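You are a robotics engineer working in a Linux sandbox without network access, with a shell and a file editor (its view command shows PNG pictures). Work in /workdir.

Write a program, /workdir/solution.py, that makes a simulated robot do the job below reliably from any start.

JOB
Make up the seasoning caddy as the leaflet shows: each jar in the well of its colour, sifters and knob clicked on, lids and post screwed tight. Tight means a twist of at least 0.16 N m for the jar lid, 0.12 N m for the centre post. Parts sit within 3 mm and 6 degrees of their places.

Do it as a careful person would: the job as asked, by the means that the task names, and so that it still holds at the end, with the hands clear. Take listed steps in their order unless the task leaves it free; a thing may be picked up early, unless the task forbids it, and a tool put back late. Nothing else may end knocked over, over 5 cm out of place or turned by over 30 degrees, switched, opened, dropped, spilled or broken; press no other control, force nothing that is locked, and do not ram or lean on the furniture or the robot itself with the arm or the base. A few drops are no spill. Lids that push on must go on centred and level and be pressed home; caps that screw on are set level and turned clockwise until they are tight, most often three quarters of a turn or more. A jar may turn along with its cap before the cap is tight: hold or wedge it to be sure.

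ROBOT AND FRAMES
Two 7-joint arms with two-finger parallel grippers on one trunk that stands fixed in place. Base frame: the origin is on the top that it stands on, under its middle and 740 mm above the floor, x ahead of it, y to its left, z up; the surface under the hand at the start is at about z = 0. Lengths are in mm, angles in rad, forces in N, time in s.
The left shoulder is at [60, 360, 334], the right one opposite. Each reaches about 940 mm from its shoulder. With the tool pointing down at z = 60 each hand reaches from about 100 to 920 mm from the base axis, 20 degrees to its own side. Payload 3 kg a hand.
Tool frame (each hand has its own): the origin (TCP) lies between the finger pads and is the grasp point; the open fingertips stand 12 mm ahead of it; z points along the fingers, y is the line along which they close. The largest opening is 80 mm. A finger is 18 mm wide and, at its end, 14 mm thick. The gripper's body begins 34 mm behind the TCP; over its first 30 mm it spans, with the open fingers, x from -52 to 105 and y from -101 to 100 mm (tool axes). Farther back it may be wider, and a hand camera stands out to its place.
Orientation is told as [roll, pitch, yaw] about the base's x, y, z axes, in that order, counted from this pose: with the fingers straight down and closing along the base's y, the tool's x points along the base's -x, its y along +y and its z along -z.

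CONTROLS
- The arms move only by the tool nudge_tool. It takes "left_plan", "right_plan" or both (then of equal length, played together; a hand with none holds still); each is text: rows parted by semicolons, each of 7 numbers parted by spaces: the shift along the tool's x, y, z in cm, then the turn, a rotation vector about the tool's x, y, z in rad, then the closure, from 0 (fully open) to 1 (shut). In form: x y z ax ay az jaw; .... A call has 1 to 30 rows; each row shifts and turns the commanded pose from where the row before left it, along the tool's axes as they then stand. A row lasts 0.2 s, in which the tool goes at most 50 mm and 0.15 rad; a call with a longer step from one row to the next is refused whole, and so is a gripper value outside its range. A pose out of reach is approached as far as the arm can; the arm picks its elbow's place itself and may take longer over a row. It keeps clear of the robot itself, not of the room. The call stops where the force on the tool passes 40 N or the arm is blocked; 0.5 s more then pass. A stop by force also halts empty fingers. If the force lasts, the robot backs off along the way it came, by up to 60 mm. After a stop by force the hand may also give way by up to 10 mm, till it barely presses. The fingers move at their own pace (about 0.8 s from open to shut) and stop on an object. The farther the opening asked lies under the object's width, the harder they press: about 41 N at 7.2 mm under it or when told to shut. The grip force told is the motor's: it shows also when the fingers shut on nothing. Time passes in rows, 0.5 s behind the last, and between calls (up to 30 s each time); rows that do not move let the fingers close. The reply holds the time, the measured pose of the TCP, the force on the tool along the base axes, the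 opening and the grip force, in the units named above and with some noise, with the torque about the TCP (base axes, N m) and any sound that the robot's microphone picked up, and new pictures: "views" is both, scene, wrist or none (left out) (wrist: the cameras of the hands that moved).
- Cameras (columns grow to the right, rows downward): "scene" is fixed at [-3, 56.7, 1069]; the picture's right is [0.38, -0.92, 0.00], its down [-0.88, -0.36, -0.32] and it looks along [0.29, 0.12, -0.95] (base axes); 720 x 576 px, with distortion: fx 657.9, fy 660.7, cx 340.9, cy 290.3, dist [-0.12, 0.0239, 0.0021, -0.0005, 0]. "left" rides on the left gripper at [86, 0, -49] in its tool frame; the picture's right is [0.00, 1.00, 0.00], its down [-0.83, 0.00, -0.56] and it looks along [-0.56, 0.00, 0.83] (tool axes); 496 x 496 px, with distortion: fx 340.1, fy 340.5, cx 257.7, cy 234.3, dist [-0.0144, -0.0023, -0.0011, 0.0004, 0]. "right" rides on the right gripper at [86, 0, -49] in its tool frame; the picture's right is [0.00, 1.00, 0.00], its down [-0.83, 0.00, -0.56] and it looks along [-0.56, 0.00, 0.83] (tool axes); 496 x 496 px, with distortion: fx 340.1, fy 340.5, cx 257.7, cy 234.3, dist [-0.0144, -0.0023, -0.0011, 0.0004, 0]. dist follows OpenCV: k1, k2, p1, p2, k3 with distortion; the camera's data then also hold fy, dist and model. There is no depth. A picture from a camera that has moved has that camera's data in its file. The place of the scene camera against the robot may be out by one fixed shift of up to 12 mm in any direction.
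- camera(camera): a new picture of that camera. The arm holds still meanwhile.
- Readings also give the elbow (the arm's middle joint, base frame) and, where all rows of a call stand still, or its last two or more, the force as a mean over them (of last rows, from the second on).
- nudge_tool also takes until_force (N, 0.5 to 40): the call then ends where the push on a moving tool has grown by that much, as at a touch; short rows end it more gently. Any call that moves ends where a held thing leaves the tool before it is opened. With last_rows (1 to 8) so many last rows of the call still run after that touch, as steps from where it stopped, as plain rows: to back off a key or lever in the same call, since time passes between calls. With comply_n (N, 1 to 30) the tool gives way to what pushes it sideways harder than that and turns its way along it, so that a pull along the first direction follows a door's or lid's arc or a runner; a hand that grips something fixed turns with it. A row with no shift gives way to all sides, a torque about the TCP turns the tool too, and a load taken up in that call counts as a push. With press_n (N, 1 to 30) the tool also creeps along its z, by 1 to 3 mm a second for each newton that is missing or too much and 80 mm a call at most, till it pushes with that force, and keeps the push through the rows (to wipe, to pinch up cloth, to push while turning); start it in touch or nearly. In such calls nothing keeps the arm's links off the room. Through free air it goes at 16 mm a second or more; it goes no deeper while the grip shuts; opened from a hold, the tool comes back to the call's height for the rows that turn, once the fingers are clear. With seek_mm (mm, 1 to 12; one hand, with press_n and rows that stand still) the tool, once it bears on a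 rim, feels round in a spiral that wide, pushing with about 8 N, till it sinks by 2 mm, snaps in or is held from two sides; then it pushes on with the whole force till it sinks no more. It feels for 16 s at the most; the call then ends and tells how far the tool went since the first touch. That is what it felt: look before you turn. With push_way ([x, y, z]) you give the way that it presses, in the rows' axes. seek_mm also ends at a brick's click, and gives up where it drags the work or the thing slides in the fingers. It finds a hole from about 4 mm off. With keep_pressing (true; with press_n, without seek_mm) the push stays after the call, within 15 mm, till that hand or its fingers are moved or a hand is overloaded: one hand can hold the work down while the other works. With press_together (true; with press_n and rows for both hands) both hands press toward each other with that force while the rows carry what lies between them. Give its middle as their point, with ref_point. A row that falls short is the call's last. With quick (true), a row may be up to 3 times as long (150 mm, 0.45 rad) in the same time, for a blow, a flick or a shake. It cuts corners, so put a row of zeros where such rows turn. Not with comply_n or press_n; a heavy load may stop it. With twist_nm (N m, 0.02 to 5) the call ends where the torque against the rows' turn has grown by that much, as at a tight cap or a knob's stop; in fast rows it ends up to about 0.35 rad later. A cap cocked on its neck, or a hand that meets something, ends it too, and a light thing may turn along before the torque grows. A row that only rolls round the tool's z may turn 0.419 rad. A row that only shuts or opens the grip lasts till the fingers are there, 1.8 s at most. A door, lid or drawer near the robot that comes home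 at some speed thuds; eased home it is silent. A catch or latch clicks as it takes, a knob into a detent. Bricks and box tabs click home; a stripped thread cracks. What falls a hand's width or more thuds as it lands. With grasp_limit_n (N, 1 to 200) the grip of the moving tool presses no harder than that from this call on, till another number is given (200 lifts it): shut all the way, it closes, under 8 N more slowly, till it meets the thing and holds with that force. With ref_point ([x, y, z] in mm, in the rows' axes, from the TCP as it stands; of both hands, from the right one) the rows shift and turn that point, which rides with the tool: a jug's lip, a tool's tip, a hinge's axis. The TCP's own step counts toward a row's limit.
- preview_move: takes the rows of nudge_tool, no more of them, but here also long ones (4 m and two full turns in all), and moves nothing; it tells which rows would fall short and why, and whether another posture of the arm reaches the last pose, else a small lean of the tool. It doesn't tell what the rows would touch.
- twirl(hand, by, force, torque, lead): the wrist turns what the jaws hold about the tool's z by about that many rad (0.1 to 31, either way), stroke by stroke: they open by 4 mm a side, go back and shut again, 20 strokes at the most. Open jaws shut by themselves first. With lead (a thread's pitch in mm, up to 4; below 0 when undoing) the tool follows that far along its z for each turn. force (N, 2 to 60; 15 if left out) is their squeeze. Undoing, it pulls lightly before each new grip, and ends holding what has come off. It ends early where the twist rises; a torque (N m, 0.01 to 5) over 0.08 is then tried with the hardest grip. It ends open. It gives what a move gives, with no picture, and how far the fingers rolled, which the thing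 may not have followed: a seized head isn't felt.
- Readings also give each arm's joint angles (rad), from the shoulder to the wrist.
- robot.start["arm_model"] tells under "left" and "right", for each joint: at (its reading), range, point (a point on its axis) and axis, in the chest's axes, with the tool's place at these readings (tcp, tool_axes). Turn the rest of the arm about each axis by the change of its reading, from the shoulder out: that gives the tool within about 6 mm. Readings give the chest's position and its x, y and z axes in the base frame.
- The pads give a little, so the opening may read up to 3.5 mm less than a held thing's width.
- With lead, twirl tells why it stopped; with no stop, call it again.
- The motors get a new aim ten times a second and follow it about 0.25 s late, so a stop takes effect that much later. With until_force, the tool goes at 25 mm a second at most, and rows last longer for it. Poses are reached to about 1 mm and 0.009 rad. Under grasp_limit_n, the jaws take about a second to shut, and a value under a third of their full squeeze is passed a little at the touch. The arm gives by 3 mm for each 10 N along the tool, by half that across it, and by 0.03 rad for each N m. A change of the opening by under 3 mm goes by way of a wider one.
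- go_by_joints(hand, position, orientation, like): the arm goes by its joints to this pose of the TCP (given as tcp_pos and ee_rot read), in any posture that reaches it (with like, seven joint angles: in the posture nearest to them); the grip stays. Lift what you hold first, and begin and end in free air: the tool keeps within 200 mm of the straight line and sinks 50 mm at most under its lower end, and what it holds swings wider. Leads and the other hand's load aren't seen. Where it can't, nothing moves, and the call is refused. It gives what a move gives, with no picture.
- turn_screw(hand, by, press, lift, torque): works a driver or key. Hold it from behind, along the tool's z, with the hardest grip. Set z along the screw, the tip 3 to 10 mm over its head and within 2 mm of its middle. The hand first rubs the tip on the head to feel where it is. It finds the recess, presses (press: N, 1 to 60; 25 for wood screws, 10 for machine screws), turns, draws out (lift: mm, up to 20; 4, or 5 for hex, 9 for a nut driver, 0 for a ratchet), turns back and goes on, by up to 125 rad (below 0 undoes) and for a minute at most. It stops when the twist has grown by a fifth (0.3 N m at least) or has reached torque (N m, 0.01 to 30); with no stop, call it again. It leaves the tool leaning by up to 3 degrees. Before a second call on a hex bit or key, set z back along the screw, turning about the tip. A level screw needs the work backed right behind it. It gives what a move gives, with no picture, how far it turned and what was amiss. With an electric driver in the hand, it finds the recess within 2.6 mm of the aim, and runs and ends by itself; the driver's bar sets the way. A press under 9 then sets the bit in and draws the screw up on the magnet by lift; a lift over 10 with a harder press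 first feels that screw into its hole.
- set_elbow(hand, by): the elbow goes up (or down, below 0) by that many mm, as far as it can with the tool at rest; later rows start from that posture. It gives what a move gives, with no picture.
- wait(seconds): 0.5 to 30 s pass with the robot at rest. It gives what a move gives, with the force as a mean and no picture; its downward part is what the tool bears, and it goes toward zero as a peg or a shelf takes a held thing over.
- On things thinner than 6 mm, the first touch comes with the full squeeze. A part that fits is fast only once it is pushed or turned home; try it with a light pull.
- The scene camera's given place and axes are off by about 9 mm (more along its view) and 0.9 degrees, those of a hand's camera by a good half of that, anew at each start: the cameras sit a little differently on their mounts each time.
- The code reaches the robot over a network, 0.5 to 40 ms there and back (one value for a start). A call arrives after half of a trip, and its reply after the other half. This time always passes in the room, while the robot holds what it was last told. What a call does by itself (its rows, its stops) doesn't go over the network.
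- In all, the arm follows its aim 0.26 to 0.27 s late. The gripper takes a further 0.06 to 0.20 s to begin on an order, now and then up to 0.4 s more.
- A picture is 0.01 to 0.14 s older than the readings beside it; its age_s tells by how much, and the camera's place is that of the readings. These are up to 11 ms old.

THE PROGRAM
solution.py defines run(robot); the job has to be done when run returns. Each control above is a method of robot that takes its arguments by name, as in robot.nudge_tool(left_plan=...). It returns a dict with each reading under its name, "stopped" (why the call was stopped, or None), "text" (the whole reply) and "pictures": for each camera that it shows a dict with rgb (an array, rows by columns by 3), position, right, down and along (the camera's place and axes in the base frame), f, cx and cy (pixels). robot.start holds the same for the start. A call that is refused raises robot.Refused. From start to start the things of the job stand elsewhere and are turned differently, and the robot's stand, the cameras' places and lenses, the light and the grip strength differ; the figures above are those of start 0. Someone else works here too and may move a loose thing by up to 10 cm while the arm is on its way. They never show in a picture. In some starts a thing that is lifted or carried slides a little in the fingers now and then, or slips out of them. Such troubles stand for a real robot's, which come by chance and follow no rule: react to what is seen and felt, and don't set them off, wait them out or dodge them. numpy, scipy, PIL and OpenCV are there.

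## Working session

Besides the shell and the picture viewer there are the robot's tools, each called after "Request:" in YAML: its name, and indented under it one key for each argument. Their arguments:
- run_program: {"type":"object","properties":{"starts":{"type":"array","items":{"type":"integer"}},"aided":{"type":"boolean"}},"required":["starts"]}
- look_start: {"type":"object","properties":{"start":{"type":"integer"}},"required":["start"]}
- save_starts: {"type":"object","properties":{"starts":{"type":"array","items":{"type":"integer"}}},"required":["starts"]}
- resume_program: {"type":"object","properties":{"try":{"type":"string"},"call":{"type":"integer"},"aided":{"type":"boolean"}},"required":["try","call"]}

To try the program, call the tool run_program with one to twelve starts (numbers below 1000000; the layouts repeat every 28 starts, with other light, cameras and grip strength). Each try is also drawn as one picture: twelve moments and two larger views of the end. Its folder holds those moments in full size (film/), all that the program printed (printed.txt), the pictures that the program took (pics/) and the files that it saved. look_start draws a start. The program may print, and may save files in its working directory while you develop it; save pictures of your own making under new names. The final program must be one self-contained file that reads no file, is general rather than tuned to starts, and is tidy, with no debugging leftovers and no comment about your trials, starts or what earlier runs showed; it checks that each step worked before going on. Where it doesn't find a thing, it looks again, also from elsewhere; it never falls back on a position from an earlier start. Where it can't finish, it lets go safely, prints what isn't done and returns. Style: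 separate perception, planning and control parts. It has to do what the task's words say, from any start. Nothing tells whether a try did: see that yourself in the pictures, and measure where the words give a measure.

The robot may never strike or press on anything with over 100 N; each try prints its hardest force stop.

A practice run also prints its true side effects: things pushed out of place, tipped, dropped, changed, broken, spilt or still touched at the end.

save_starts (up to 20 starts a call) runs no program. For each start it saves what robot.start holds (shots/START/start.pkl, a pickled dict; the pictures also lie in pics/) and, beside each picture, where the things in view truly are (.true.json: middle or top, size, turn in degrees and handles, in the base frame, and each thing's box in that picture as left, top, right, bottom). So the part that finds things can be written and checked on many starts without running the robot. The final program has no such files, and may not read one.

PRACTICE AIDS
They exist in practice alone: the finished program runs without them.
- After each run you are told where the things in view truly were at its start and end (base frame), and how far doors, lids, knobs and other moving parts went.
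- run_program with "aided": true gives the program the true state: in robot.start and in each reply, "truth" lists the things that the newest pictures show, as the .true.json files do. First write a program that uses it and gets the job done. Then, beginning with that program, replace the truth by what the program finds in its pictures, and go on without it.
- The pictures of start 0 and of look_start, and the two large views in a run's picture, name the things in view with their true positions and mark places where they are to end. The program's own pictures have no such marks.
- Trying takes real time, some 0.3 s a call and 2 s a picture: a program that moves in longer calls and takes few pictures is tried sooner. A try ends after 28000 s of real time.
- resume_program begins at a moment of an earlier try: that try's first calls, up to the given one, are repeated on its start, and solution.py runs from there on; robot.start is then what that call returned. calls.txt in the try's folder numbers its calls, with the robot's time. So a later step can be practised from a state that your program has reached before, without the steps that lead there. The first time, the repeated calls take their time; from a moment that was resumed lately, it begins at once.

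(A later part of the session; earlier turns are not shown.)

```bash
cd /workdir; cat src/s0_head.py src/s1_shapes.py src/s2a_view.py src/s2b_colour.py
```

```text
"""Make up the seasoning caddy: jars into their wells, then sifters, lids, centre post and knob.

Lengths are in mm, angles in rad, forces in N.  A pose is a 4 x 4 matrix in the base frame.  A part's own
frame has its origin in the middle of its foot and z along its axis.
"""
import heapq
from dataclasses import dataclass, field
from functools import lru_cache, partial
from itertools import islice, product
from typing import NamedTuple

import cv2
import numpy as np
from scipy import ndimage
from scipy.optimize import least_squares
from scipy.spatial import cKDTree
from scipy.spatial.transform import Rotation

HANDS = ("left", "right")
UP = np.array([0.0, 0.0, 1.0])
TURN = 2 * np.pi


class Trouble(Exception):
    """A step did not work out; the caller may look again and try another way."""


class Unsafe(Exception):
    """The job has to end, as going on might do harm."""


# ======================================================================================================
# Geometry
# ======================================================================================================

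def _spin(angle, i, j):
    angle = np.asarray(angle, float)
    pose = np.zeros(angle.shape + (4, 4)) + np.eye(4)
    pose[..., i, i] = pose[..., j, j] = np.cos(angle)
    pose[..., j, i] = np.sin(angle)
    pose[..., i, j] = -np.sin(angle)
    return pose


def rot_x(angle):
    return _spin(angle, 1, 2)


def rot_y(angle):
    return _spin(angle, 2, 0)


def rot_z(angle):
    return _spin(angle, 0, 1)


def shift(vector):
    vector = np.asarray(vector, float)
    pose = np.zeros(vector.shape[:-1] + (4, 4)) + np.eye(4)
    pose[..., :3, 3] = vector
    return pose


def twist(vector):
    """The pose of a shift (first three numbers) with a rotation vector (last three)."""
    vector = np.asarray(vector, float)
    pose = shift(vector[..., :3])
    pose[..., :3, :3] = Rotation.from_rotvec(vector[..., 3:]).as_matrix()
    return pose


def untwist(pose):
    return np.concatenate([pose[..., :3, 3], Rotation.from_matrix(pose[..., :3, :3]).as_rotvec()], -1)


def inverse(pose):
    return np.linalg.inv(pose)


def place(pose, points):
    """Points (n, 3) carried by one pose or by a stack of poses."""
    return points @ np.swapaxes(pose[..., :3, :3], -1, -2) + pose[..., None, :3, 3]


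def carry_balls(pose, balls):
    """The same for balls, which are rows of x, y, z and radius."""
    centres = place(pose, balls[:, :3])
    return np.concatenate([centres, np.broadcast_to(balls[:, 3:], centres.shape[:-1] + (1,))], -1)


def balls_at(points, radius):
    return np.c_[points, np.full(len(points), radius)]


def about(point, motion):
    """A motion given in base axes, with its turn made about a point."""
    return shift(point) @ motion @ shift(-np.asarray(point))


def straight(pose, offset, steps=4):
    """Poses along a shift given in base axes."""
    return shift(np.linspace(0, 1, steps + 1)[1:, None] * offset) @ pose


def length(vectors):
    return np.linalg.norm(vectors, axis=-1)


def unit(vectors):
    return vectors / np.maximum(length(vectors), 1e-9)[..., None]


def wrap(angle):
    return (angle + np.pi) % TURN - np.pi


def lean(pose):
    """How far a pose's z axis is from pointing up."""
    return np.arccos(np.clip(pose[..., 2, 2], -1, 1))


def angle_between(first, second):
    return length(untwist(inverse(first) @ second)[..., 3:])


def turned_onto(axis, goal):
    """The least turn that brings one direction onto another."""
    normal = np.cross(axis, goal)
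    return twist(np.r_[0, 0, 0, unit(normal) * np.arctan2(length(normal), axis @ goal)])


def grid(*axes):
    return np.stack(np.meshgrid(*axes, indexing="ij"), -1).reshape(-1, len(axes)).astype(float)


TOOL_DOWN = np.diag([-1.0, 1.0, -1.0, 1.0])


def pose_from_reading(position, angles):
    return shift(position) @ rot_z(angles[2]) @ rot_y(angles[1]) @ rot_x(angles[0]) @ TOOL_DOWN


def angles_of(tool):
    turn = tool @ TOOL_DOWN
    yaw = np.arctan2(turn[1, 0], turn[0, 0])
    rest = rot_z(-yaw) @ turn
    return np.array([np.arctan2(-rest[1, 2], rest[1, 1]), np.arctan2(-rest[2, 0], rest[0, 0]), yaw])


# ======================================================================================================
# The parts
# ======================================================================================================

COLOURS = ("red", "yellow", "green", "purple", "blue")      # anticlockwise round the caddy
WELL_CIRCLE, WELL_HALF, WELL_FLOOR, CADDY_TOP = 72.0, 22.8, 10.0, 27.9


def rounded_square(points, half, corner):
    """Signed distance of points from a square with rounded corners; a circle if `corner` equals `half`."""
    beyond = abs(points[..., :2]) - np.asarray(half - corner)[..., None]
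    return length(np.maximum(beyond, 0)) + np.minimum(beyond.max(-1), 0) - corner


class Shape:
    """A solid of stacked rings, sampled into coloured patches and into edges.

    A ring is (z, half width, corner radius or None if round, sharp, material up to the next ring); they
    run from the middle of the foot outwards, up, and in to the middle of the top.
    """

    SIDES = 40

    def __init__(self, rings):
        sizes, sharp, materials = [], [], []
        for ring, after in zip(rings, rings[1:] + rings[-1:]):
            first, last = (np.array([z, half, corner or half]) for z, half, corner, *_ in (ring, after))
            steps = int(length((last - first)[:2]) / 7) + 1
            sizes += list(np.linspace(first, last, steps + 1)[:-1])
            sharp += [ring[3]] + [False] * (steps - 1)
            materials += [ring[4]] * steps
        z, half, corner = np.array(sizes).T[..., None]
        outer = np.flatnonzero(half > 1e-6)
        self.profile = [values[outer, 0] for values in (z + 1e-4 * np.arange(len(z))[:, None], half, corner)]
        self.height, self.half_width = z.max(), half.max()
        self.square = bool((corner < half).any())
        levels = np.linspace(0, self.height, int(self.height / 8) + 3)[1:-1]
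        self.balls = np.c_[levels[:, None] * UP, np.interp(levels, *self.profile[:2]) * (1.2 if self.square else 1.03)]

        angle = np.arange(self.SIDES) * TURN / self.SIDES
        outward, radius = np.c_[np.cos(angle), np.sin(angle)], half + 0 * angle
        for _ in range(8):
            radius = radius - rounded_square(radius[..., None] * outward, half, corner)
        mesh = np.dstack([radius[..., None] * outward, z + 0 * angle])
        beside = np.roll(mesh, -1, 1)
        faces = np.cross(beside[1:] - mesh[:-1], mesh[1:] - beside[:-1]) / 2
        normals = unit(faces)
        chosen = grid(range(len(faces)), range(self.SIDES)).sum(1) % 3 == 0
        self.points = ((mesh + beside)[:-1] + (mesh + beside)[1:]).reshape(-1, 3)[chosen] / 4
        self.areas = 3 * faces.reshape(-1, 3)[chosen]
        self.materials = np.repeat(materials[:-1], self.SIDES)[chosen]
        self.cloud = mesh[outer].reshape(-1, 3)

        along_rings = [mesh[1:-1], beside[1:-1], normals[:-1], normals[1:]]
        across_rings = [mesh[:-1], mesh[1:], normals, np.roll(normals, 1, 1)]
        self.edges = np.concatenate([np.stack(e, 2).reshape(-1, 4, 3) for e in (along_rings, across_rings)])
        self.sharp = np.r_[np.repeat(sharp[1:-1], self.SIDES), np.zeros(normals[..., 0].size, bool)]

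    def mark(self, corners, step=6.0):
        """Adds the outline of something level that is seen from above."""
        for first, second in zip(corners, np.roll(corners, -1, 0)):
            ends = np.linspace(first, second, int(length(second - first) / step) + 2)
            self.edges = np.concatenate([self.edges, [[a, b, UP, UP] for a, b in zip(ends, ends[1:])]])
            self.sharp = np.r_[self.sharp, np.ones(len(ends) - 1, bool)]

    def keep_edges(self, chosen):
        self.edges, self.sharp = self.edges[chosen], self.sharp[chosen]

    def paint(self, points, area, material):
        """Adds level patches of another material."""
        self.points = np.concatenate([self.points, points])
        self.areas = np.concatenate([self.areas, np.tile(UP * area / len(points), (len(points), 1))])
        self.materials = np.r_[self.materials, [material] * len(points)]

    def contains(self, points, skin):
        """Whether points lie deeper than `skin` inside."""
        z = points[..., 2]
        half, corner = (np.interp(z + skin, self.profile[0], sizes) for sizes in self.profile[1:])
        return (rounded_square(points, half, corner) < -skin) & (z > skin) & (z < self.height - skin)


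def jar_shape(colour):
    spice = colour + " spice"
    return Shape([(0, 0, None, False, spice), (0, 20, 4, False, spice), (1.5, 21.6, 5, False, spice),
                  (33, 21.9, 5, True, colour), (66.3, 21.9, 5, True, spice), (74, 21.3, 5, False, spice),
                  (81, 18.2, None, False, "glass"), (82.3, 19.5, None, False, "glass"),
                  (87.6, 19.1, None, False, "glass"), (90.3, 17.2, None, False, "glass"),
                  (95.4, 17.1, None, True, "glass"), (95.4, 15, None, False, spice), (95.4, 0, None, False, spice)])


def turned_shape(*bands, sharp=()):
    """A round solid from bands of a material and its pairs of height and radius; `sharp` pairs are creases."""
    return Shape([(*pair, None, pair in sharp, material) for material, *pairs in bands for pair in pairs])


def well_pose(colour):
    """Where a jar stands in the caddy's frame."""
    return rot_z(COLOURS.index(colour) * TURN / 5) @ shift([WELL_CIRCLE, 0, WELL_FLOOR])


def caddy_shape():
    shape = turned_shape(("wood", (0, 0), (0, 112.7), (CADDY_TOP, 112.7), (CADDY_TOP, 3), (40, 3), (40, 0)))
    shape.points, shape.areas, shape.materials = shape.points[:0], shape.areas[:0], shape.materials[:0]
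    shape.keep_edges(length(shape.edges[:, 0, :2]) < 4)
    balls = grid(np.arange(-108, 109, 9), np.arange(-108, 109, 9), [CADDY_TOP - 5], [6.5])
    shape.balls = balls[length(balls[:, :2]) < 108]
    square, top = np.array([[1, 1, 0], [-1, 1, 0], [-1, -1, 0], [1, -1, 0]]), CADDY_TOP - WELL_FLOOR
    for colour in COLOURS:
        well = well_pose(colour)
        shape.mark(place(well, square * WELL_HALF + [0, 0, top]))
        shape.mark(place(well, square * [5, 17, 0] + [31, 0, top]))
        shape.paint(place(well, grid([-14, -5, 5, 14], [-14, -5, 5, 14], [3])), 1400, colour)
        shape.paint(place(well, grid([29, 33], [-12, 0, 12], [top])), 340, colour)
    return shape


def sifter_shape():
    """Its side lies in shade, so only the rim and the middle hole count as edges."""
    shape = turned_shape(("shade", (0, 0), (0, 19.2)), ("white", (7.3, 19.4), (8.6, 18.6), (8.6, 0)),
                         sharp=[(7.3, 19.4)])
    shape.keep_edges(shape.edges[:, 0, 2] > 6)
    shape.mark(place(rot_z(np.arange(8) * TURN / 8), np.array([[2.0, 0, 8.6]]))[:, 0])
    return shape


KNOB_CREASES = [(0, 7.8), (0, 13.8), (4.6, 19.2), (13.3, 19.1)]
SHAPES = {
    "caddy": caddy_shape(),
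    "sifter": sifter_shape(),
    "lid": turned_shape(("black", (0, 0), (0, 23.5), (20.6, 22.3), (20.6, 0)), sharp=[(20.6, 22.3)]),
    "post": turned_shape(("brown", (0, 0), (0, 17), (6, 17), (8.2, 11), (125.3, 10.9)),
                         ("steel", (125.3, 6), (135.5, 5.9), (136.5, 4.5), (136.5, 0)), sharp=[(125.3, 10.9)]),
    "knob": turned_shape(("hole", (0, 0)), ("brown", *KNOB_CREASES, (20, 18.8), (24, 15.9), (27, 8.8), (28.6, 3),
                                            (29, 0)), sharp=KNOB_CREASES),
    **{colour + " jar": jar_shape(colour) for colour in COLOURS}}
NEEDED = {**{name: 1 for name in SHAPES}, "sifter": 5, "lid": 5}


@dataclass(eq=False)
class Part:
    name: str
    pose: np.ndarray
    sights: list = field(default_factory=list)      # views, with depth pictures, of it where it is now
    base: "Part" = None                             # what it is mounted on
    turned: float = 0.0                             # how far it has been screwed on
    slack: bool = False                             # on its thread, but not tight yet

    @property
    def shape(self):
        return SHAPES[self.name]

    @property
    def kind(self):
        return self.name.split()[-1]

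    @property
    def middle(self):
        return place(self.pose, UP[None] * self.shape.height / 2)[0]

    @property
    def stands(self):
        return lean(self.pose) < 1e-3

    @property
    def lies(self):
        """Whether it is a long part on its side."""
        return self.kind in ("jar", "post") and lean(self.pose) > 0.8

    @property
    def floor(self):
        return self.cloud()[:, 2].min()

    def cloud(self):
        return place(self.pose, self.shape.cloud)

    def balls(self):
        return carry_balls(self.pose, self.shape.balls)

    def stack(self):
        """This part and all that it is mounted on, from the top down."""
        return [self] + (self.base.stack() if self.base else [])


@dataclass(eq=False)
class Seat:
    """Where a part of some name belongs."""
    name: str
    base: Part
    offset: np.ndarray

    @property
    def pose(self):
        return self.base.pose @ self.offset


def seats_for(kind, parts):
    """The seats for one kind of part on what is mounted so far."""
    base_kind, height = {"jar": ("caddy", 0), "sifter": ("jar", 89.0), "lid": ("sifter", -10.0),
                         "post": ("caddy", CADDY_TOP), "knob": ("post", 125.4)}[kind]
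    bases = [part for part in parts if part.kind == base_kind and part.stack()[-1].kind == "caddy"]
    if kind == "jar":
        return [Seat(colour + " jar", base, well_pose(colour)) for base in bases for colour in COLOURS]
    return [Seat(kind, base, shift(UP * height)) for base in bases]


# ======================================================================================================
# Perception: pictures
# ======================================================================================================

def given_pose(picture):
    pose = shift(picture["position"])
    axes = np.stack([picture[axis] for axis in ("right", "down", "along")], 1)
    pose[:3, :3] = Rotation.from_matrix(axes).as_matrix()
    return pose


@dataclass(eq=False)
class Camera:
    """What is learnt about one hand's camera."""
    mount: np.ndarray                                               # its given pose in the tool frame
    error: np.ndarray = field(default_factory=lambda: np.zeros(6))  # how it really sits, as a twist
    cast: np.ndarray = None                                         # the table's hue as it shows it


class View:
    """One picture of a hand's camera, freed of distortion; `tool` is the hand's pose at the time."""

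    def __init__(self, picture, camera, tool):
        self.camera, self.given = camera, tool @ camera.mount
        self.focal = np.array([picture["f"], picture.get("fy", picture["f"])])
        self.centre = np.array([picture["cx"], picture["cy"]])
        matrix = np.diag([*self.focal, 1])
        matrix[:2, 2] = self.centre
        self.size = np.array(picture["rgb"].shape[1::-1])
< truncated lines 384-397 >
...    inside = ((pixels > 3) & (pixels < self.size - 4)).all(-1) & (seen[..., 2] > 20)
        return np.where(inside[..., None], pixels, 0), inside

    def depth_with(self, balls):
        """A half-size picture of how far off the robot and these balls are."""
        centres = place(inverse(self.pose), balls[:, :3])
        depth = np.full_like(self.fixed_depth, np.inf)
        for index in np.argsort(-centres[:, 2]):
            (x, y, z), radius = centres[index], balls[index, 3]
            if z > radius + 5 and max(abs(x), abs(y)) < z + 2 * radius:
                centre = (np.array([x, y]) / z * self.focal + self.centre) / 2
                size = self.focal[0] / 2 * radius / np.sqrt(z * z - radius * radius)
                stretch = length(centres[index]) / np.sqrt(z * z - radius * radius)
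                cv2.ellipse(depth, (centre, (2 * size * stretch, 2 * size), np.degrees(np.arctan2(y, x))), z, -1)
        return np.minimum(depth, self.fixed_depth)

    def shows(self, seen, depth):
        """Pixels of points in the camera's frame, and whether nothing in the depth picture hides them."""
        pixels, inside = self.pixels(seen)
        column, row = np.moveaxis((pixels / 2 + 0.5).astype(int), -1, 0)
        return pixels, inside & (seen[..., 2] < depth[row, column])

    def rays(self, pixels):
        return unit(np.c_[(pixels - self.centre) / self.focal, np.ones(len(pixels))])


# ======================================================================================================
# Perception: exact poses from edges, and how the cameras sit
# ======================================================================================================

CAMERA_SPREAD = np.array([5, 5, 5, 0.008, 0.008, 0.008])


def visible_edges(shape, pose, view, depth):
    """The outline and the creases of a shape as a view shows them: ends in the camera's frame."""
    to_camera = inverse(view.pose) @ pose
    eye = inverse(to_camera)[:3, 3]
    middles = shape.edges[:, :2].mean(1)
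    rays = unit(eye - middles)
    facing = np.einsum("nki,ni->nk", shape.edges[:, 2:], rays)
    index = np.flatnonzero((facing.prod(1) < 0) | shape.sharp & (facing.max(1) > 0.15))
    towards_eye = middles[index, None] + rays[index, None] * np.geomspace(2, 140, 16)[:, None]
    index = index[~shape.contains(towards_eye, 0.3).any(1)]
    index = index[view.shows(place(to_camera, middles[index]), depth)[1]]
    return place(to_camera, shape.edges[index, 0]), place(to_camera, shape.edges[index, 1])


def edge_misses(view, first, second, reach):
    """Looks across each edge for the nearest clear step in colour.

    Returns the edges' middles, how each one's pixel offset grows with a shift of it, the offsets, weights.
    """
    middles = (first + second) / 2
    pixels = view.pixels(middles)[0]
    along = (second[:, :2] / second[:, 2:] - first[:, :2] / first[:, 2:]) * view.focal
    weights = np.minimum(length(along) / 5, 1)
    along = unit(along)
    across = along[:, ::-1] * [1, -1]
    offsets = np.arange(-reach - 1.5, reach + 1.6, 0.5)
    spots = pixels[:, None] + offsets[:, None] * across[:, None]
    profile = sum(cv2.remap(view.rgb, (spots + side * along[:, None]).astype(np.float32), None, cv2.INTER_LINEAR,
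                            borderMode=cv2.BORDER_REPLICATE).astype(np.float32) for side in (-1.2, 0, 1.2)) / 3
    profile = ndimage.gaussian_filter1d(profile, 1.0, axis=1)
    steps = (profile[:, 2:] - profile[:, :-2]) / (profile.mean((1, 2), keepdims=True) + 12)
    strength = length(steps) + 1.5 * length(steps - steps.mean(2, keepdims=True))
    before, here, after = strength[:, :-2], strength[:, 1:-1], strength[:, 2:]
    offsets = offsets[2:-2]
    merit = np.sqrt(here) * ((here >= before) & (here >= after)) * np.exp(-(offsets / (reach + 0.5)) ** 2)
    best = np.arange(len(merit)), merit.argmax(1)
    before, here, after = before[best], here[best], after[best]
    misses = offsets[best[1]] + 0.25 * (after - before) / np.maximum(2 * here - before - after, 1e-6)
    clarity = np.clip((here - 0.03) / 0.12, 0, 1) * (merit[best] > 0)
    slope = across * view.focal / middles[:, 2:]
    slope = np.c_[slope, -(slope * middles[:, :2]).sum(1) / middles[:, 2]]
    return middles, slope, np.where(clarity > 0, misses, reach), weights, clarity


def fit_edges(sightings, spreads, cameras=(), reaches=(5, 4, 3, 2, 2)):
    """Moves parts, and the given cameras on their mounts, until the parts' edges lie on those in the pictures.

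    `sightings` maps each part to pairs of a view and its depth picture.  `spreads` maps each part to a
    6 x 6 matrix whose columns are the shifts and turns (base axes, about its middle) that it may well make.
    Returns for each part how much of its edges was found, from 0 to 1.
    """
    parts, cameras = list(sightings), list(cameras)
    moved = np.r_[np.zeros(6 * len(parts)), *[camera.error / CAMERA_SPREAD for camera in cameras]]
    for reach in reaches:
        normal, pull, support = np.eye(len(moved)), -moved, {}
        for index, part in enumerate(parts):
            found = total = 1e-6
            for view, depth in sightings[part]:
                first, second = visible_edges(part.shape, part.pose, view, depth)
                if not len(first):
                    continue
                middles, slope, misses, weights, clarity = edge_misses(view, first, second, reach)
                found += weights @ (clarity * np.exp(-(misses / 1.2) ** 2))
                total += weights.sum()
                pose, rows = view.pose, np.zeros((len(misses), len(moved)))
                outer = slope @ pose[:3, :3].T
                lever = place(pose, middles) - part.middle
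                rows[:, 6 * index:6 * index + 6] = np.c_[outer, np.cross(lever, outer)] @ spreads[part]
                if view.camera in cameras:
                    start = 6 * (len(parts) + cameras.index(view.camera))
                    rows[:, start:start + 6] = -np.c_[slope, np.cross(middles, slope)] * CAMERA_SPREAD
                weights = weights * clarity / (1 + (misses / (0.3 * reach)) ** 2)
                normal += rows.T @ (rows * weights[:, None])
                pull += rows.T @ (weights * misses)
            support[part] = found / total
        step = np.linalg.solve(normal, pull)
        moved += step
        for part, change in zip(parts, step.reshape(-1, 6)):
            part.pose = about(part.middle, twist(spreads[part] @ change)) @ part.pose
        for camera, change in zip(cameras, step.reshape(-1, 6)[len(parts):]):
            camera.error = camera.error + change * CAMERA_SPREAD
    return support


def matched_rays(views):
    """Rows of two views' indices and the rays along which both see the same speck of texture."""
    sift, matcher, features, rows = cv2.SIFT_create(500, contrastThreshold=0.02), cv2.BFMatcher(), [], []
    for view in views:
        grey = cv2.cvtColor(view.rgb, cv2.COLOR_RGB2GRAY)
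        clear = cv2.resize(np.uint8(view.fixed_depth > 200), grey.shape[::-1])
        keys, descriptors = sift.detectAndCompute(np.uint8(np.clip(75 * np.log(grey / 8 + 0.75), 0, 255)), clear)
        features.append((view.rays(np.array([key.pt for key in keys]).reshape(-1, 2) - 0.25), descriptors))
    for i, j in zip(*np.triu_indices(len(views), 1)):
        apart = length(views[i].given[:3, 3] - views[j].given[:3, 3])
        if 30 < apart < 600 and min(len(features[i][0]), len(features[j][0])) > 1:
            for best, second in matcher.knnMatch(features[i][1], features[j][1], k=2):
                if best.distance < 0.75 * second.distance:
                    rows.append([i, j, *features[i][0][best.queryIdx], *features[j][0][best.trainIdx]])
    return np.array(rows).reshape(-1, 8)


def align_cameras(views, cameras):
    """A first measure of how the cameras sit: rays to the same speck must meet."""
    rows = matched_rays(views)
    given = np.array([view.given for view in views])
    owner = [cameras.index(view.camera) for view in views]

    def meet(errors):
        poses = given @ twist(errors.reshape(-1, 6) * CAMERA_SPREAD)[owner]
        first, second = poses[rows[:, 0].astype(int)], poses[rows[:, 1].astype(int)]
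        one = np.einsum("nij,nj->ni", first[:, :3, :3], rows[:, 2:5])
        other = np.einsum("nij,nj->ni", second[:, :3, :3], rows[:, 5:])
        base, normal = second[:, :3, 3] - first[:, :3, 3], np.cross(one, other)
        ranges = np.array([(np.cross(base, ray) * normal).sum(1) for ray in (other, one)])
        ranges /= (normal ** 2).sum(1) + 1e-9
        return views[0].focal[0] * (base * unit(normal)).sum(1) / np.maximum(np.hypot(*ranges), 1), ranges

    errors = np.zeros(6 * len(cameras))
    misses, ranges = meet(errors)
    rows = rows[(abs(misses) < 15) & ((ranges > 80) & (ranges < 900)).all(0)]
    for scale in (4, 1.5, 0.5, 0.3):
        errors = least_squares(lambda x: np.r_[meet(x)[0], 0.3 * x], errors, loss="cauchy", f_scale=scale).x
    for camera, error in zip(cameras, errors.reshape(-1, 6)):
        camera.error = error * CAMERA_SPREAD


# ======================================================================================================
# Perception: colours
# ======================================================================================================

# Hue (degrees) and saturation in the plane of log(R/G), log(B/G); their scatter along and across; the log
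# of the brightness against the surroundings, and its scatter.
MATERIALS = {
    "wood": (-57, 0.42, 0.06, 0.018, 0.0, 0.16), "beige": (-62, 0.22, 0.035, 0.014, 0.0, 0.16),
    "teal": (-170, 0.42, 0.05, 0.035, 0.0, 0.16), "paper": (-58, 0.08, 0.045, 0.02, 0.1, 0.35),
    "white": (-61, 0.08, 0.045, 0.03, 0.55, 0.25), "black": (-49, 0.1, 0.09, 0.07, -0.8, 0.4),
    "brown": (-47, 0.52, 0.11, 0.035, -0.75, 0.32), "glass": (-59, 0.16, 0.07, 0.03, 0.05, 0.4),
    "steel": (-49, 0.14, 0.14, 0.03, -0.3, 0.5), "hole": (-47, 0.45, 0.25, 0.08, -1.5, 0.45),
    "shade": (-61, 0.12, 0.1, 0.08, -0.2, 0.6),
    "red": (-13, 0.95, 0.3, 0.11, -0.4, 0.4), "red spice": (-20, 0.75, 0.3, 0.09, -0.4, 0.4),
    "yellow": (-78, 1.3, 0.45, 0.08, -0.1, 0.3), "yellow spice": (-64, 0.95, 0.35, 0.09, -0.2, 0.3),
    "green": (-124, 0.73, 0.25, 0.14, -0.4, 0.4), "green spice": (-90, 0.45, 0.15, 0.08, -0.4, 0.4),
    "purple": (46, 0.58, 0.22, 0.11, -0.45, 0.35), "purple spice": (-66, 0.34, 0.08, 0.035, -0.05, 0.4),
    "blue": (113, 0.45, 0.19, 0.08, -0.4, 0.35), "blue spice": (-50, 0.18, 0.08, 0.045, -0.7, 0.4),
}
FLOORS = ("wood", "beige", "teal")


def tint(material):
    hue, saturation = MATERIALS[material][:2]
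    return saturation * np.array([np.cos(np.radians(hue)), np.sin(np.radians(hue))])


def chroma(rgb):
    logs = np.log(cv2.GaussianBlur(rgb.astype(np.float32), (0, 0), 0.7) + 4)
    return logs[..., ::2] - logs[..., 1:2]


def colour_cast(views):
    """How far a camera's colours are off, going by the table's wood."""
    hues = np.concatenate([chroma(view.rgb)[::6, ::6].reshape(-1, 2) for view in views]) - tint("wood")
    cast = np.zeros(2)
    for reach in (0.14, 0.1, 0.08, 0.06, 0.06):
        cast = np.r_[hues[length(hues - cast) < reach], [cast]].mean(0)
    return cast


@lru_cache(maxsize=40)
def colour_features(view):
    """Chroma, and brightness against the surroundings, for every second pixel."""
    pose = view.pose
    distance = np.clip(pose[2, 3] / max(-pose[2, 2], 0.3), 160, 600)
    grey = cv2.GaussianBlur(view.rgb, (0, 0), 0.7)[::2, ::2].mean(2)
    around = cv2.medianBlur(np.uint8(grey), 2 * int(28 * view.focal[0] / distance) + 1)
    hues = chroma(view.rgb)[::2, ::2] - view.camera.cast
    return np.dstack([hues, np.log((grey + 4) / (around + 4.0))]).astype(np.float32)


def likelihood(features, material, use_brightness=True):
    _, saturation, along, across, brightness, scatter = MATERIALS[material]
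    axis = unit(tint(material)).astype(np.float32)
    squares = ((features[..., :2] @ axis - saturation) / along) ** 2 + (
        features[..., 1::-1] @ (axis * np.float32([1, -1])) / across) ** 2
    if use_brightness:
        squares = squares + ((features[..., 2] - brightness) / scatter) ** 2
    return (1 + squares / 6) ** -4.5 / (16 * along * across * (scatter if use_brightness else 0.4))


@lru_cache(maxsize=40)
def background(view):
    return sum(likelihood(colour_features(view), floor) for floor in FLOORS) / 3 + 0.05


@lru_cache(maxsize=400)
def evidence(view, material):
    """From -1 to 1: whether each pixel shows this material rather than a floor, another label or anything else."""
    features = colour_features(view)
    rivals = [likelihood(features, colour) for colour in COLOURS if material in COLOURS and colour != material]
    odds = likelihood(features, material) / sum(rivals, background(view))
    return np.float16(np.clip(np.log(odds + 1e-6) / 2.5, -1, 1))


@lru_cache(maxsize=40)
def floor_shares(view):
    """For each pixel the chance that it shows wood, beige or teal, whatever the shade."""
    chances = np.dstack([likelihood(colour_features(view), name, False) for name in (*FLOORS, "paper")])
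    return np.float16(chances[..., :3] / (chances.sum(2, keepdims=True) + 0.3))


def sample(view, depth, seen, image):
    """A half-size image's values at points in the camera's frame, and which of the points are in sight."""
    pixels, shown = view.shows(seen, depth)
    column, row = np.moveaxis((pixels / 2 + 0.5).astype(int), -1, 0)
    return image[row, column], shown


def colour_score(shape, poses, sights):
    """For each pose: the visible area (mm2, over all views) weighed by its evidence, and that area itself."""
    score, area = np.zeros((2, len(poses)))
    for view, depth in sights:
        to_camera = np.float32(inverse(view.pose) @ poses)
        seen = place(to_camera, np.float32(shape.points))
        facing = -np.einsum("pni,pni->pn", np.float32(shape.areas) @ to_camera[:, :3, :3].swapaxes(1, 2), unit(seen))
        for material in set(shape.materials):
            chosen = shape.materials == material
            values, shown = sample(view, depth, seen[:, chosen], evidence(view, material))
            weights = np.maximum(facing[:, chosen], 0) * shown
            score += (weights * values).sum(1)
            area += weights.sum(1)
    return score, area


def climb(score, poses, spread, rng, settle=None, rounds=6, keep=5, brood=14):
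    """The best pose found by varying the best ones again and again; `spread` is in base axes."""
    values = score(poses)
    for scale in 0.65 ** np.arange(rounds):
        best = np.argsort(-values)[:keep]
        parents = np.repeat(poses[best], brood, 0)
        centres = shift(parents[:, :3, 3])
        young = centres @ twist(rng.normal(size=(len(parents), 6)) * spread * scale) @ inverse(centres) @ parents
        young = settle(young) if settle else young
        poses, values = np.concatenate([poses[best], young]), np.r_[values[best], score(young)]
    return poses[values.argmax()], values.max()
```

```bash
cd /workdir; cat src/s2c_table.py src/s2d_parts.py
```

```text
# ======================================================================================================
# Perception: the table, its boards, the walls and the leaflets
# ======================================================================================================

BOARD = 8.0                                 # thickness of the cutting boards
PAGE_HALF, PAGE_SLOPE, STAND_DEPTH = 210.0, np.array([139.0, 0, 264]), 193.0


class TableMap:
    """A plan of the table: which floor each cell has, as far as it has been seen."""

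    STEP = 8.0
    XS, YS = np.arange(-140, 1000, STEP), np.arange(-1200, 1300, STEP)

    def __init__(self):
        self.cells = grid(self.XS, self.YS, [BOARD / 2])
        self.sums = np.zeros((len(self.cells), 4))

    def add(self, view, depth):
        shares, shown = sample(view, depth, place(inverse(view.pose), self.cells), floor_shares(view))
        weights = shown * (length(self.cells - view.pose[:3, 3]) < 800)
        self.sums += np.c_[shares, np.ones(len(shares))] * weights[:, None]

    def floors(self):
        """For each cell the index of its floor, or -1."""
        shares = self.sums[:, :3] / np.maximum(self.sums[:, 3:], 1)
        return np.where(shares.sum(1) > 0.5, shares.argmax(1), -1).reshape(len(self.XS), -1)

    def extent(self):
        """How far the table is known to go: back, left and right."""
        wood = ndimage.binary_opening(self.floors() == 0, np.ones((5, 5))) & (self.XS[:, None] > 100)
        xs, ys = self.XS[wood.sum(1) > 14], self.YS[wood[self.XS < 480].sum(0) > 10]
        return (xs.max(), ys.max(), ys.min()) if len(xs) and len(ys) else (0.0, 0.0, 0.0)

    def heights(self):
        """The floor's height in each cell.  A board is a rectangle, whatever stands on it."""
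        back, left, _ = self.extent()
        floors = np.where((self.XS[:, None] < back - 30) & (self.YS < left - 30), self.floors(), -1)
        mask = np.zeros(floors.shape, np.uint8)
        for floor in (1, 2):
            patches, count = ndimage.label(ndimage.binary_opening(floors == floor, np.ones((4, 4))))
            if count:
                largest = patches == 1 + np.bincount(patches.ravel())[1:].argmax()
                corners = cv2.boxPoints(cv2.minAreaRect(np.float32(np.argwhere(largest)[:, ::-1])))
                cv2.fillConvexPoly(mask, np.round(corners).astype(np.int32), 1)
        return BOARD * mask

    def lookup(self, plan, points):
        index = np.round((points[..., :2] - [self.XS[0], self.YS[0]]) / self.STEP).astype(int)
        return plan[tuple(np.moveaxis(np.clip(index, 0, np.array(plan.shape) - 1), -1, 0))]


def leaflet_points(pose):
    page = grid(np.linspace(0, 1, 28), np.linspace(-PAGE_HALF, PAGE_HALF, 39))
    sides = grid(np.linspace(0, STAND_DEPTH, 17), [-PAGE_HALF, -150, 150, PAGE_HALF], np.arange(0, 265, 12))
    behind = (sides[:, 0] >= sides[:, 2] * PAGE_SLOPE[0] / PAGE_SLOPE[2]) & (
        (abs(sides[:, 1]) < PAGE_HALF) | (sides[:, 2] == 0))
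    return place(pose, np.r_[page[:, :1] * PAGE_SLOPE + page[:, 1:] * [0, 1, 0], sides[behind]])


def find_leaflets(views, extent, rng):
    """Poses (middle of the front foot, x pointing back) of the leaflets on their stands."""
    def outline(margin):
        rise, half = np.linspace(0.03, 0.9, 12)[:, None] * PAGE_SLOPE, PAGE_HALF - margin
        foot = grid([margin], np.linspace(-200, 200, 24), [1.9 * max(margin, 0)])
        return np.r_[foot, rise + [0, half, 0], rise - [0, half, 0]]

    def score(poses, margins):
        total = np.zeros(len(poses))
        for view in views:
            to_camera = np.float32(inverse(view.pose) @ poses)
            bare = 1 - floor_shares(view).sum(2, dtype=np.float32)
            for margin in margins:
                inner, shown = sample(view, view.fixed_depth, place(to_camera, outline(margin)),
                                      evidence(view, "paper") > 0)
                outer, also = sample(view, view.fixed_depth, place(to_camera, outline(-margin)), bare)
                total += ((inner * (1 - outer) - 0.5 * (1 - inner)) * (shown & also)).sum(1) / len(margins)
        return total

    back, left, right = extent
    x, y, yaw = grid(np.arange(340, back - 150, 40), np.arange(right, left - 150, 50), [-0.5, -0.25, 0, 0.25, 0.5]).T
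    starts = shift(np.c_[x, y, 0 * x]) @ rot_z(yaw)
    rough, found = score(starts, [30]), []
    for _ in range(3):
        if not len(rough) or rough.max() < -1e5:
            break
        pose, _ = climb(partial(score, margins=[8, 24]), starts[np.argsort(-rough)[:12]], [20, 25, 0, 0, 0, 0.12],
                        rng, rounds=4, brood=10)
        pose, value = climb(partial(score, margins=[3, 6]), pose[None], [6, 8, 0, 0, 0, 0.03], rng, rounds=4, brood=8)
        rough[abs(starts[:, 1, 3] - pose[1, 3]) < 2 * PAGE_HALF] = -1e6
        if value > 20 and all(abs(pose[1, 3] - other[1, 3]) > 400 for other in found):
            found.append(pose)
    return found


def find_clutter(sights, extent):
    """Points of low things that are no known part: no view shows a floor there, and some show a thing."""
    back, left, right = extent
    points = grid(np.arange(-60, back - 15, 10), np.arange(right + 15, left - 15, 10), np.arange(8, 130, 15))
    free, filled = np.zeros((2, len(points)))
    for view, depth in sights:
        floor = cv2.dilate(floor_shares(view).sum(2, dtype=np.float32), np.ones((2, 2))) > 0.25
        kinds = np.where(np.isfinite(depth[:len(floor), :floor.shape[1]]), 0, np.where(floor, 1, 2))
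        kind, shown = sample(view, depth, place(inverse(view.pose), points), kinds)
        free += shown & (kind == 1)
        filled += shown & (kind == 2)
    solid = ((filled >= 2) & (filled > 4 * free)).reshape(len(np.unique(points[:, 0])), -1, 9)
    patches, _ = ndimage.label(solid, np.ones((3, 3, 3)))
    grounded = np.flatnonzero(np.bincount(patches[..., :2].ravel())[1:] >= 5) + 1
    return points[np.isin(patches, grounded).ravel()]


# ======================================================================================================
# Perception: finding the parts
# ======================================================================================================

ANY_WAY = np.diag([5, 5, 4, 0.15, 0.15, 0.15])
SLIDING = np.diag([4, 4, 0.1, 0, 0, 0.1])
FROM_AFAR, FROM_CLOSE = (4, 3, 3, 2, 2), (10, 7, 5, 3, 2, 2)     # pixels within which edges are sought


def resting_ways(name):
    """The turns in which a loose part may lie, in groups that look alike; upright comes first."""
    kind = name.split()[-1]
    ways = [rot_z(np.arange(3 if SHAPES[name].square else 1) * np.pi / 6)]
    lying = rot_z(np.arange(20) * TURN / 20) @ rot_y(np.pi / 2)
    if kind in ("jar", "post"):
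        ways.append(lying)
    if kind == "knob":
        ways += [rot_x([np.pi]), *lying[::2, None]]
    return ways


def likely_places(name, sights, cells, expected):
    """Where in a plan of cells (rows, columns, xy) the colours of a part show; clear and near places first."""
    material, heights = {"sifter": ("white", [12]), "lid": ("black", [20]), "knob": ("brown", [18]),
                         "post": ("brown", [16, 70]), "caddy": ("purple", [20])}.get(
        name, (name.split()[0], [25, 52]))
    peaks = []
    for height in heights:
        points = np.dstack([cells, np.full(cells.shape[:2], height)]).reshape(-1, 3)
        total, seen = np.zeros((2, len(points)))
        for view, depth in sights:
            values, shown = sample(view, depth, place(inverse(view.pose), points), evidence(view, material))
            total += (1 + values) * shown
            seen += shown
        plan = ndimage.gaussian_filter((total / (seen + 0.5)).reshape(cells.shape[:2]), 1.0)
        best = (plan == ndimage.maximum_filter(plan, 9)) & (plan > 0.55)
        peaks += zip(plan[best], cells[best])
    places = []
    for _, cell in sorted(peaks, key=lambda peak: length(peak[1] - expected[:2]) / 700 - peak[0]):
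        if all(length(cell - other) > 22 for other in places):
            places.append(cell)
    return places


def in_sight(point, sights, most):
    """The nearest of the sights that show a point."""
    seen = [place(inverse(view.pose), point[None]) for view, _ in sights]
    order = sorted(range(len(sights)), key=lambda index: length(seen[index][0]))
    return [sights[i] for i in order if sights[i][0].shows(seen[i] * 0.85, sights[i][1])[1][0]][:most]


def is_close(view, part):
    return length(view.pose[:3, 3] - part.middle) < 330


def search_pose(name, starts, sights, floors, rng):
    """The pose of a loose part, near one of the starts, that its colours support best."""
    shape = SHAPES[name]
    centre = shift(UP * shape.height / 2)

    def drop(poses):
        lowest = (poses[:, 2, :3] @ (shape.cloud[::2] - centre[:3, 3]).T).min(1) + poses[:, 2, 3]
        return shift((np.clip(lowest, min(floors), max(floors)) - lowest)[:, None] * UP) @ poses

    def score(poses):
        return colour_score(shape, poses @ inverse(centre), sights)[0]

    rocking = 0.04 if name == "post" else 0.1
    return climb(score, drop(starts @ centre), [5, 5, 4, rocking, rocking, 0.15], rng, drop)[0] @ inverse(centre)


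def grade(part, sights, spread, reaches):
    """Fits a part to its edges.  Returns how well edges and colours bear it out: above 0 it is there."""
    support = fit_edges({part: sights}, {part: spread}, reaches=reaches)[part]
    names = [name for name in SHAPES if name.endswith(part.kind)]
    scores = {name: colour_score(SHAPES[name], part.pose[None], sights) for name in names}
    (score,), (area,) = scores[part.name]
    mistaken = any(other > score + 0.1 * area for (other,), _ in scores.values())
    return support + 0.6 * score / (area + 300) - 0.58 - mistaken


def best_fit(name, poses, sights, spread, reaches):
    """The best of the fits that begin at these poses: its grade and the part."""
    parts = [Part(name, pose) for pose in poses]
    return max(((grade(part, sights, spread, reaches), part) for part in parts), key=lambda fit: fit[0])


def face_up(part):
    """Of the directions (base axes) in which a part's flat faces look, the one that is nearest to up."""
    axes = part.pose[:3, :3].T if part.shape.square else part.pose[:3, 2:3].T
    return max(np.r_[axes, -axes], key=lambda axis: axis[2])


def levelled(part, floor, ray):
    """The pose of a part laid flat on a floor; its middle moves along a ray."""
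    flat = about(part.middle, turned_onto(face_up(part), UP)) @ part.pose
    return shift(ray * (floor - place(flat, part.shape.cloud)[:, 2].min()) / ray[2]) @ flat


def at_rest(part):
    """The pose in which a part ends that is let go on a level floor."""
    return part.pose if part.lies else levelled(part, part.floor, UP)


def settle(part, floors, reaches):
    """Fits a loose part to its sights, flat on one of the floors unless it clearly leans.  Returns its grade.

    The round knob hardly shows a lean, so at a board's edge it is never taken to be level.
    """
    ray = part.middle - part.sights[0][0].pose[:3, 3]
    rises = [0] + [floor - part.floor for floor in floors if abs(floor - part.floor) > 2]
    value, free = best_fit(part.name, [shift(ray * rise / ray[2]) @ part.pose for rise in rises], part.sights,
                           ANY_WAY, reaches)
    slant, ball = np.arccos(min(face_up(free)[2], 1)), part.kind == "knob"
    if slant < 0.6 and not (ball and len(floors) > 1):
        level = best_fit(part.name, [levelled(free, floor, ray) for floor in floors], part.sights, SLIDING,
                         reaches[-4:])
        if slant < (0.6 if ball else 0.2 if len(floors) == 1 else 0.07) or level[0] > value - 0.06:
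            value, free = level
    part.pose = free.pose
    return value


def identify(name, spot, sights, floors, rng):
    """The best fit of a loose part of this name near a spot: its grade and the part."""
    sights, fits = in_sight(np.r_[spot, 25], sights, 6), [(-np.inf, None)]
    for way, turns in enumerate(resting_ways(name) if sights else []):
        along = np.arange(-48, 49, 16) if name == "post" and way else [0]
        aside = np.arange(-24, 25, 8) if name.endswith("jar") else [-8, 0, 8]
        starts = (turns[:, None] @ shift(grid([0], [0], along) - UP * SHAPES[name].height / 2)).reshape(-1, 4, 4)
        starts = shift(grid(aside, aside, [0]) + [*spot, 0])[:, None] @ starts
        part = Part(name, search_pose(name, starts.reshape(-1, 4, 4), sights, floors, rng), sights)
        value = settle(part, floors, FROM_CLOSE if is_close(sights[0][0], part) else FROM_AFAR)
        fits.append((value - 0.05 * bool(way), part))
    return max(fits, key=lambda fit: fit[0])


def search_caddy(starts, members, sights, rng):
    """The caddy's pose that the colours support best; `members` pairs shapes with their poses in its frame."""
    def score(poses):
        return sum(colour_score(shape, poses @ offset, sights)[0] for shape, offset in members)

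    rough = np.concatenate([score(chunk) for chunk in np.array_split(starts, len(starts) // 500 + 1)])
    return climb(score, starts[np.argsort(-rough)[:12]], [6, 6, 0, 0, 0, 0.1], rng, rounds=7)[0]
```

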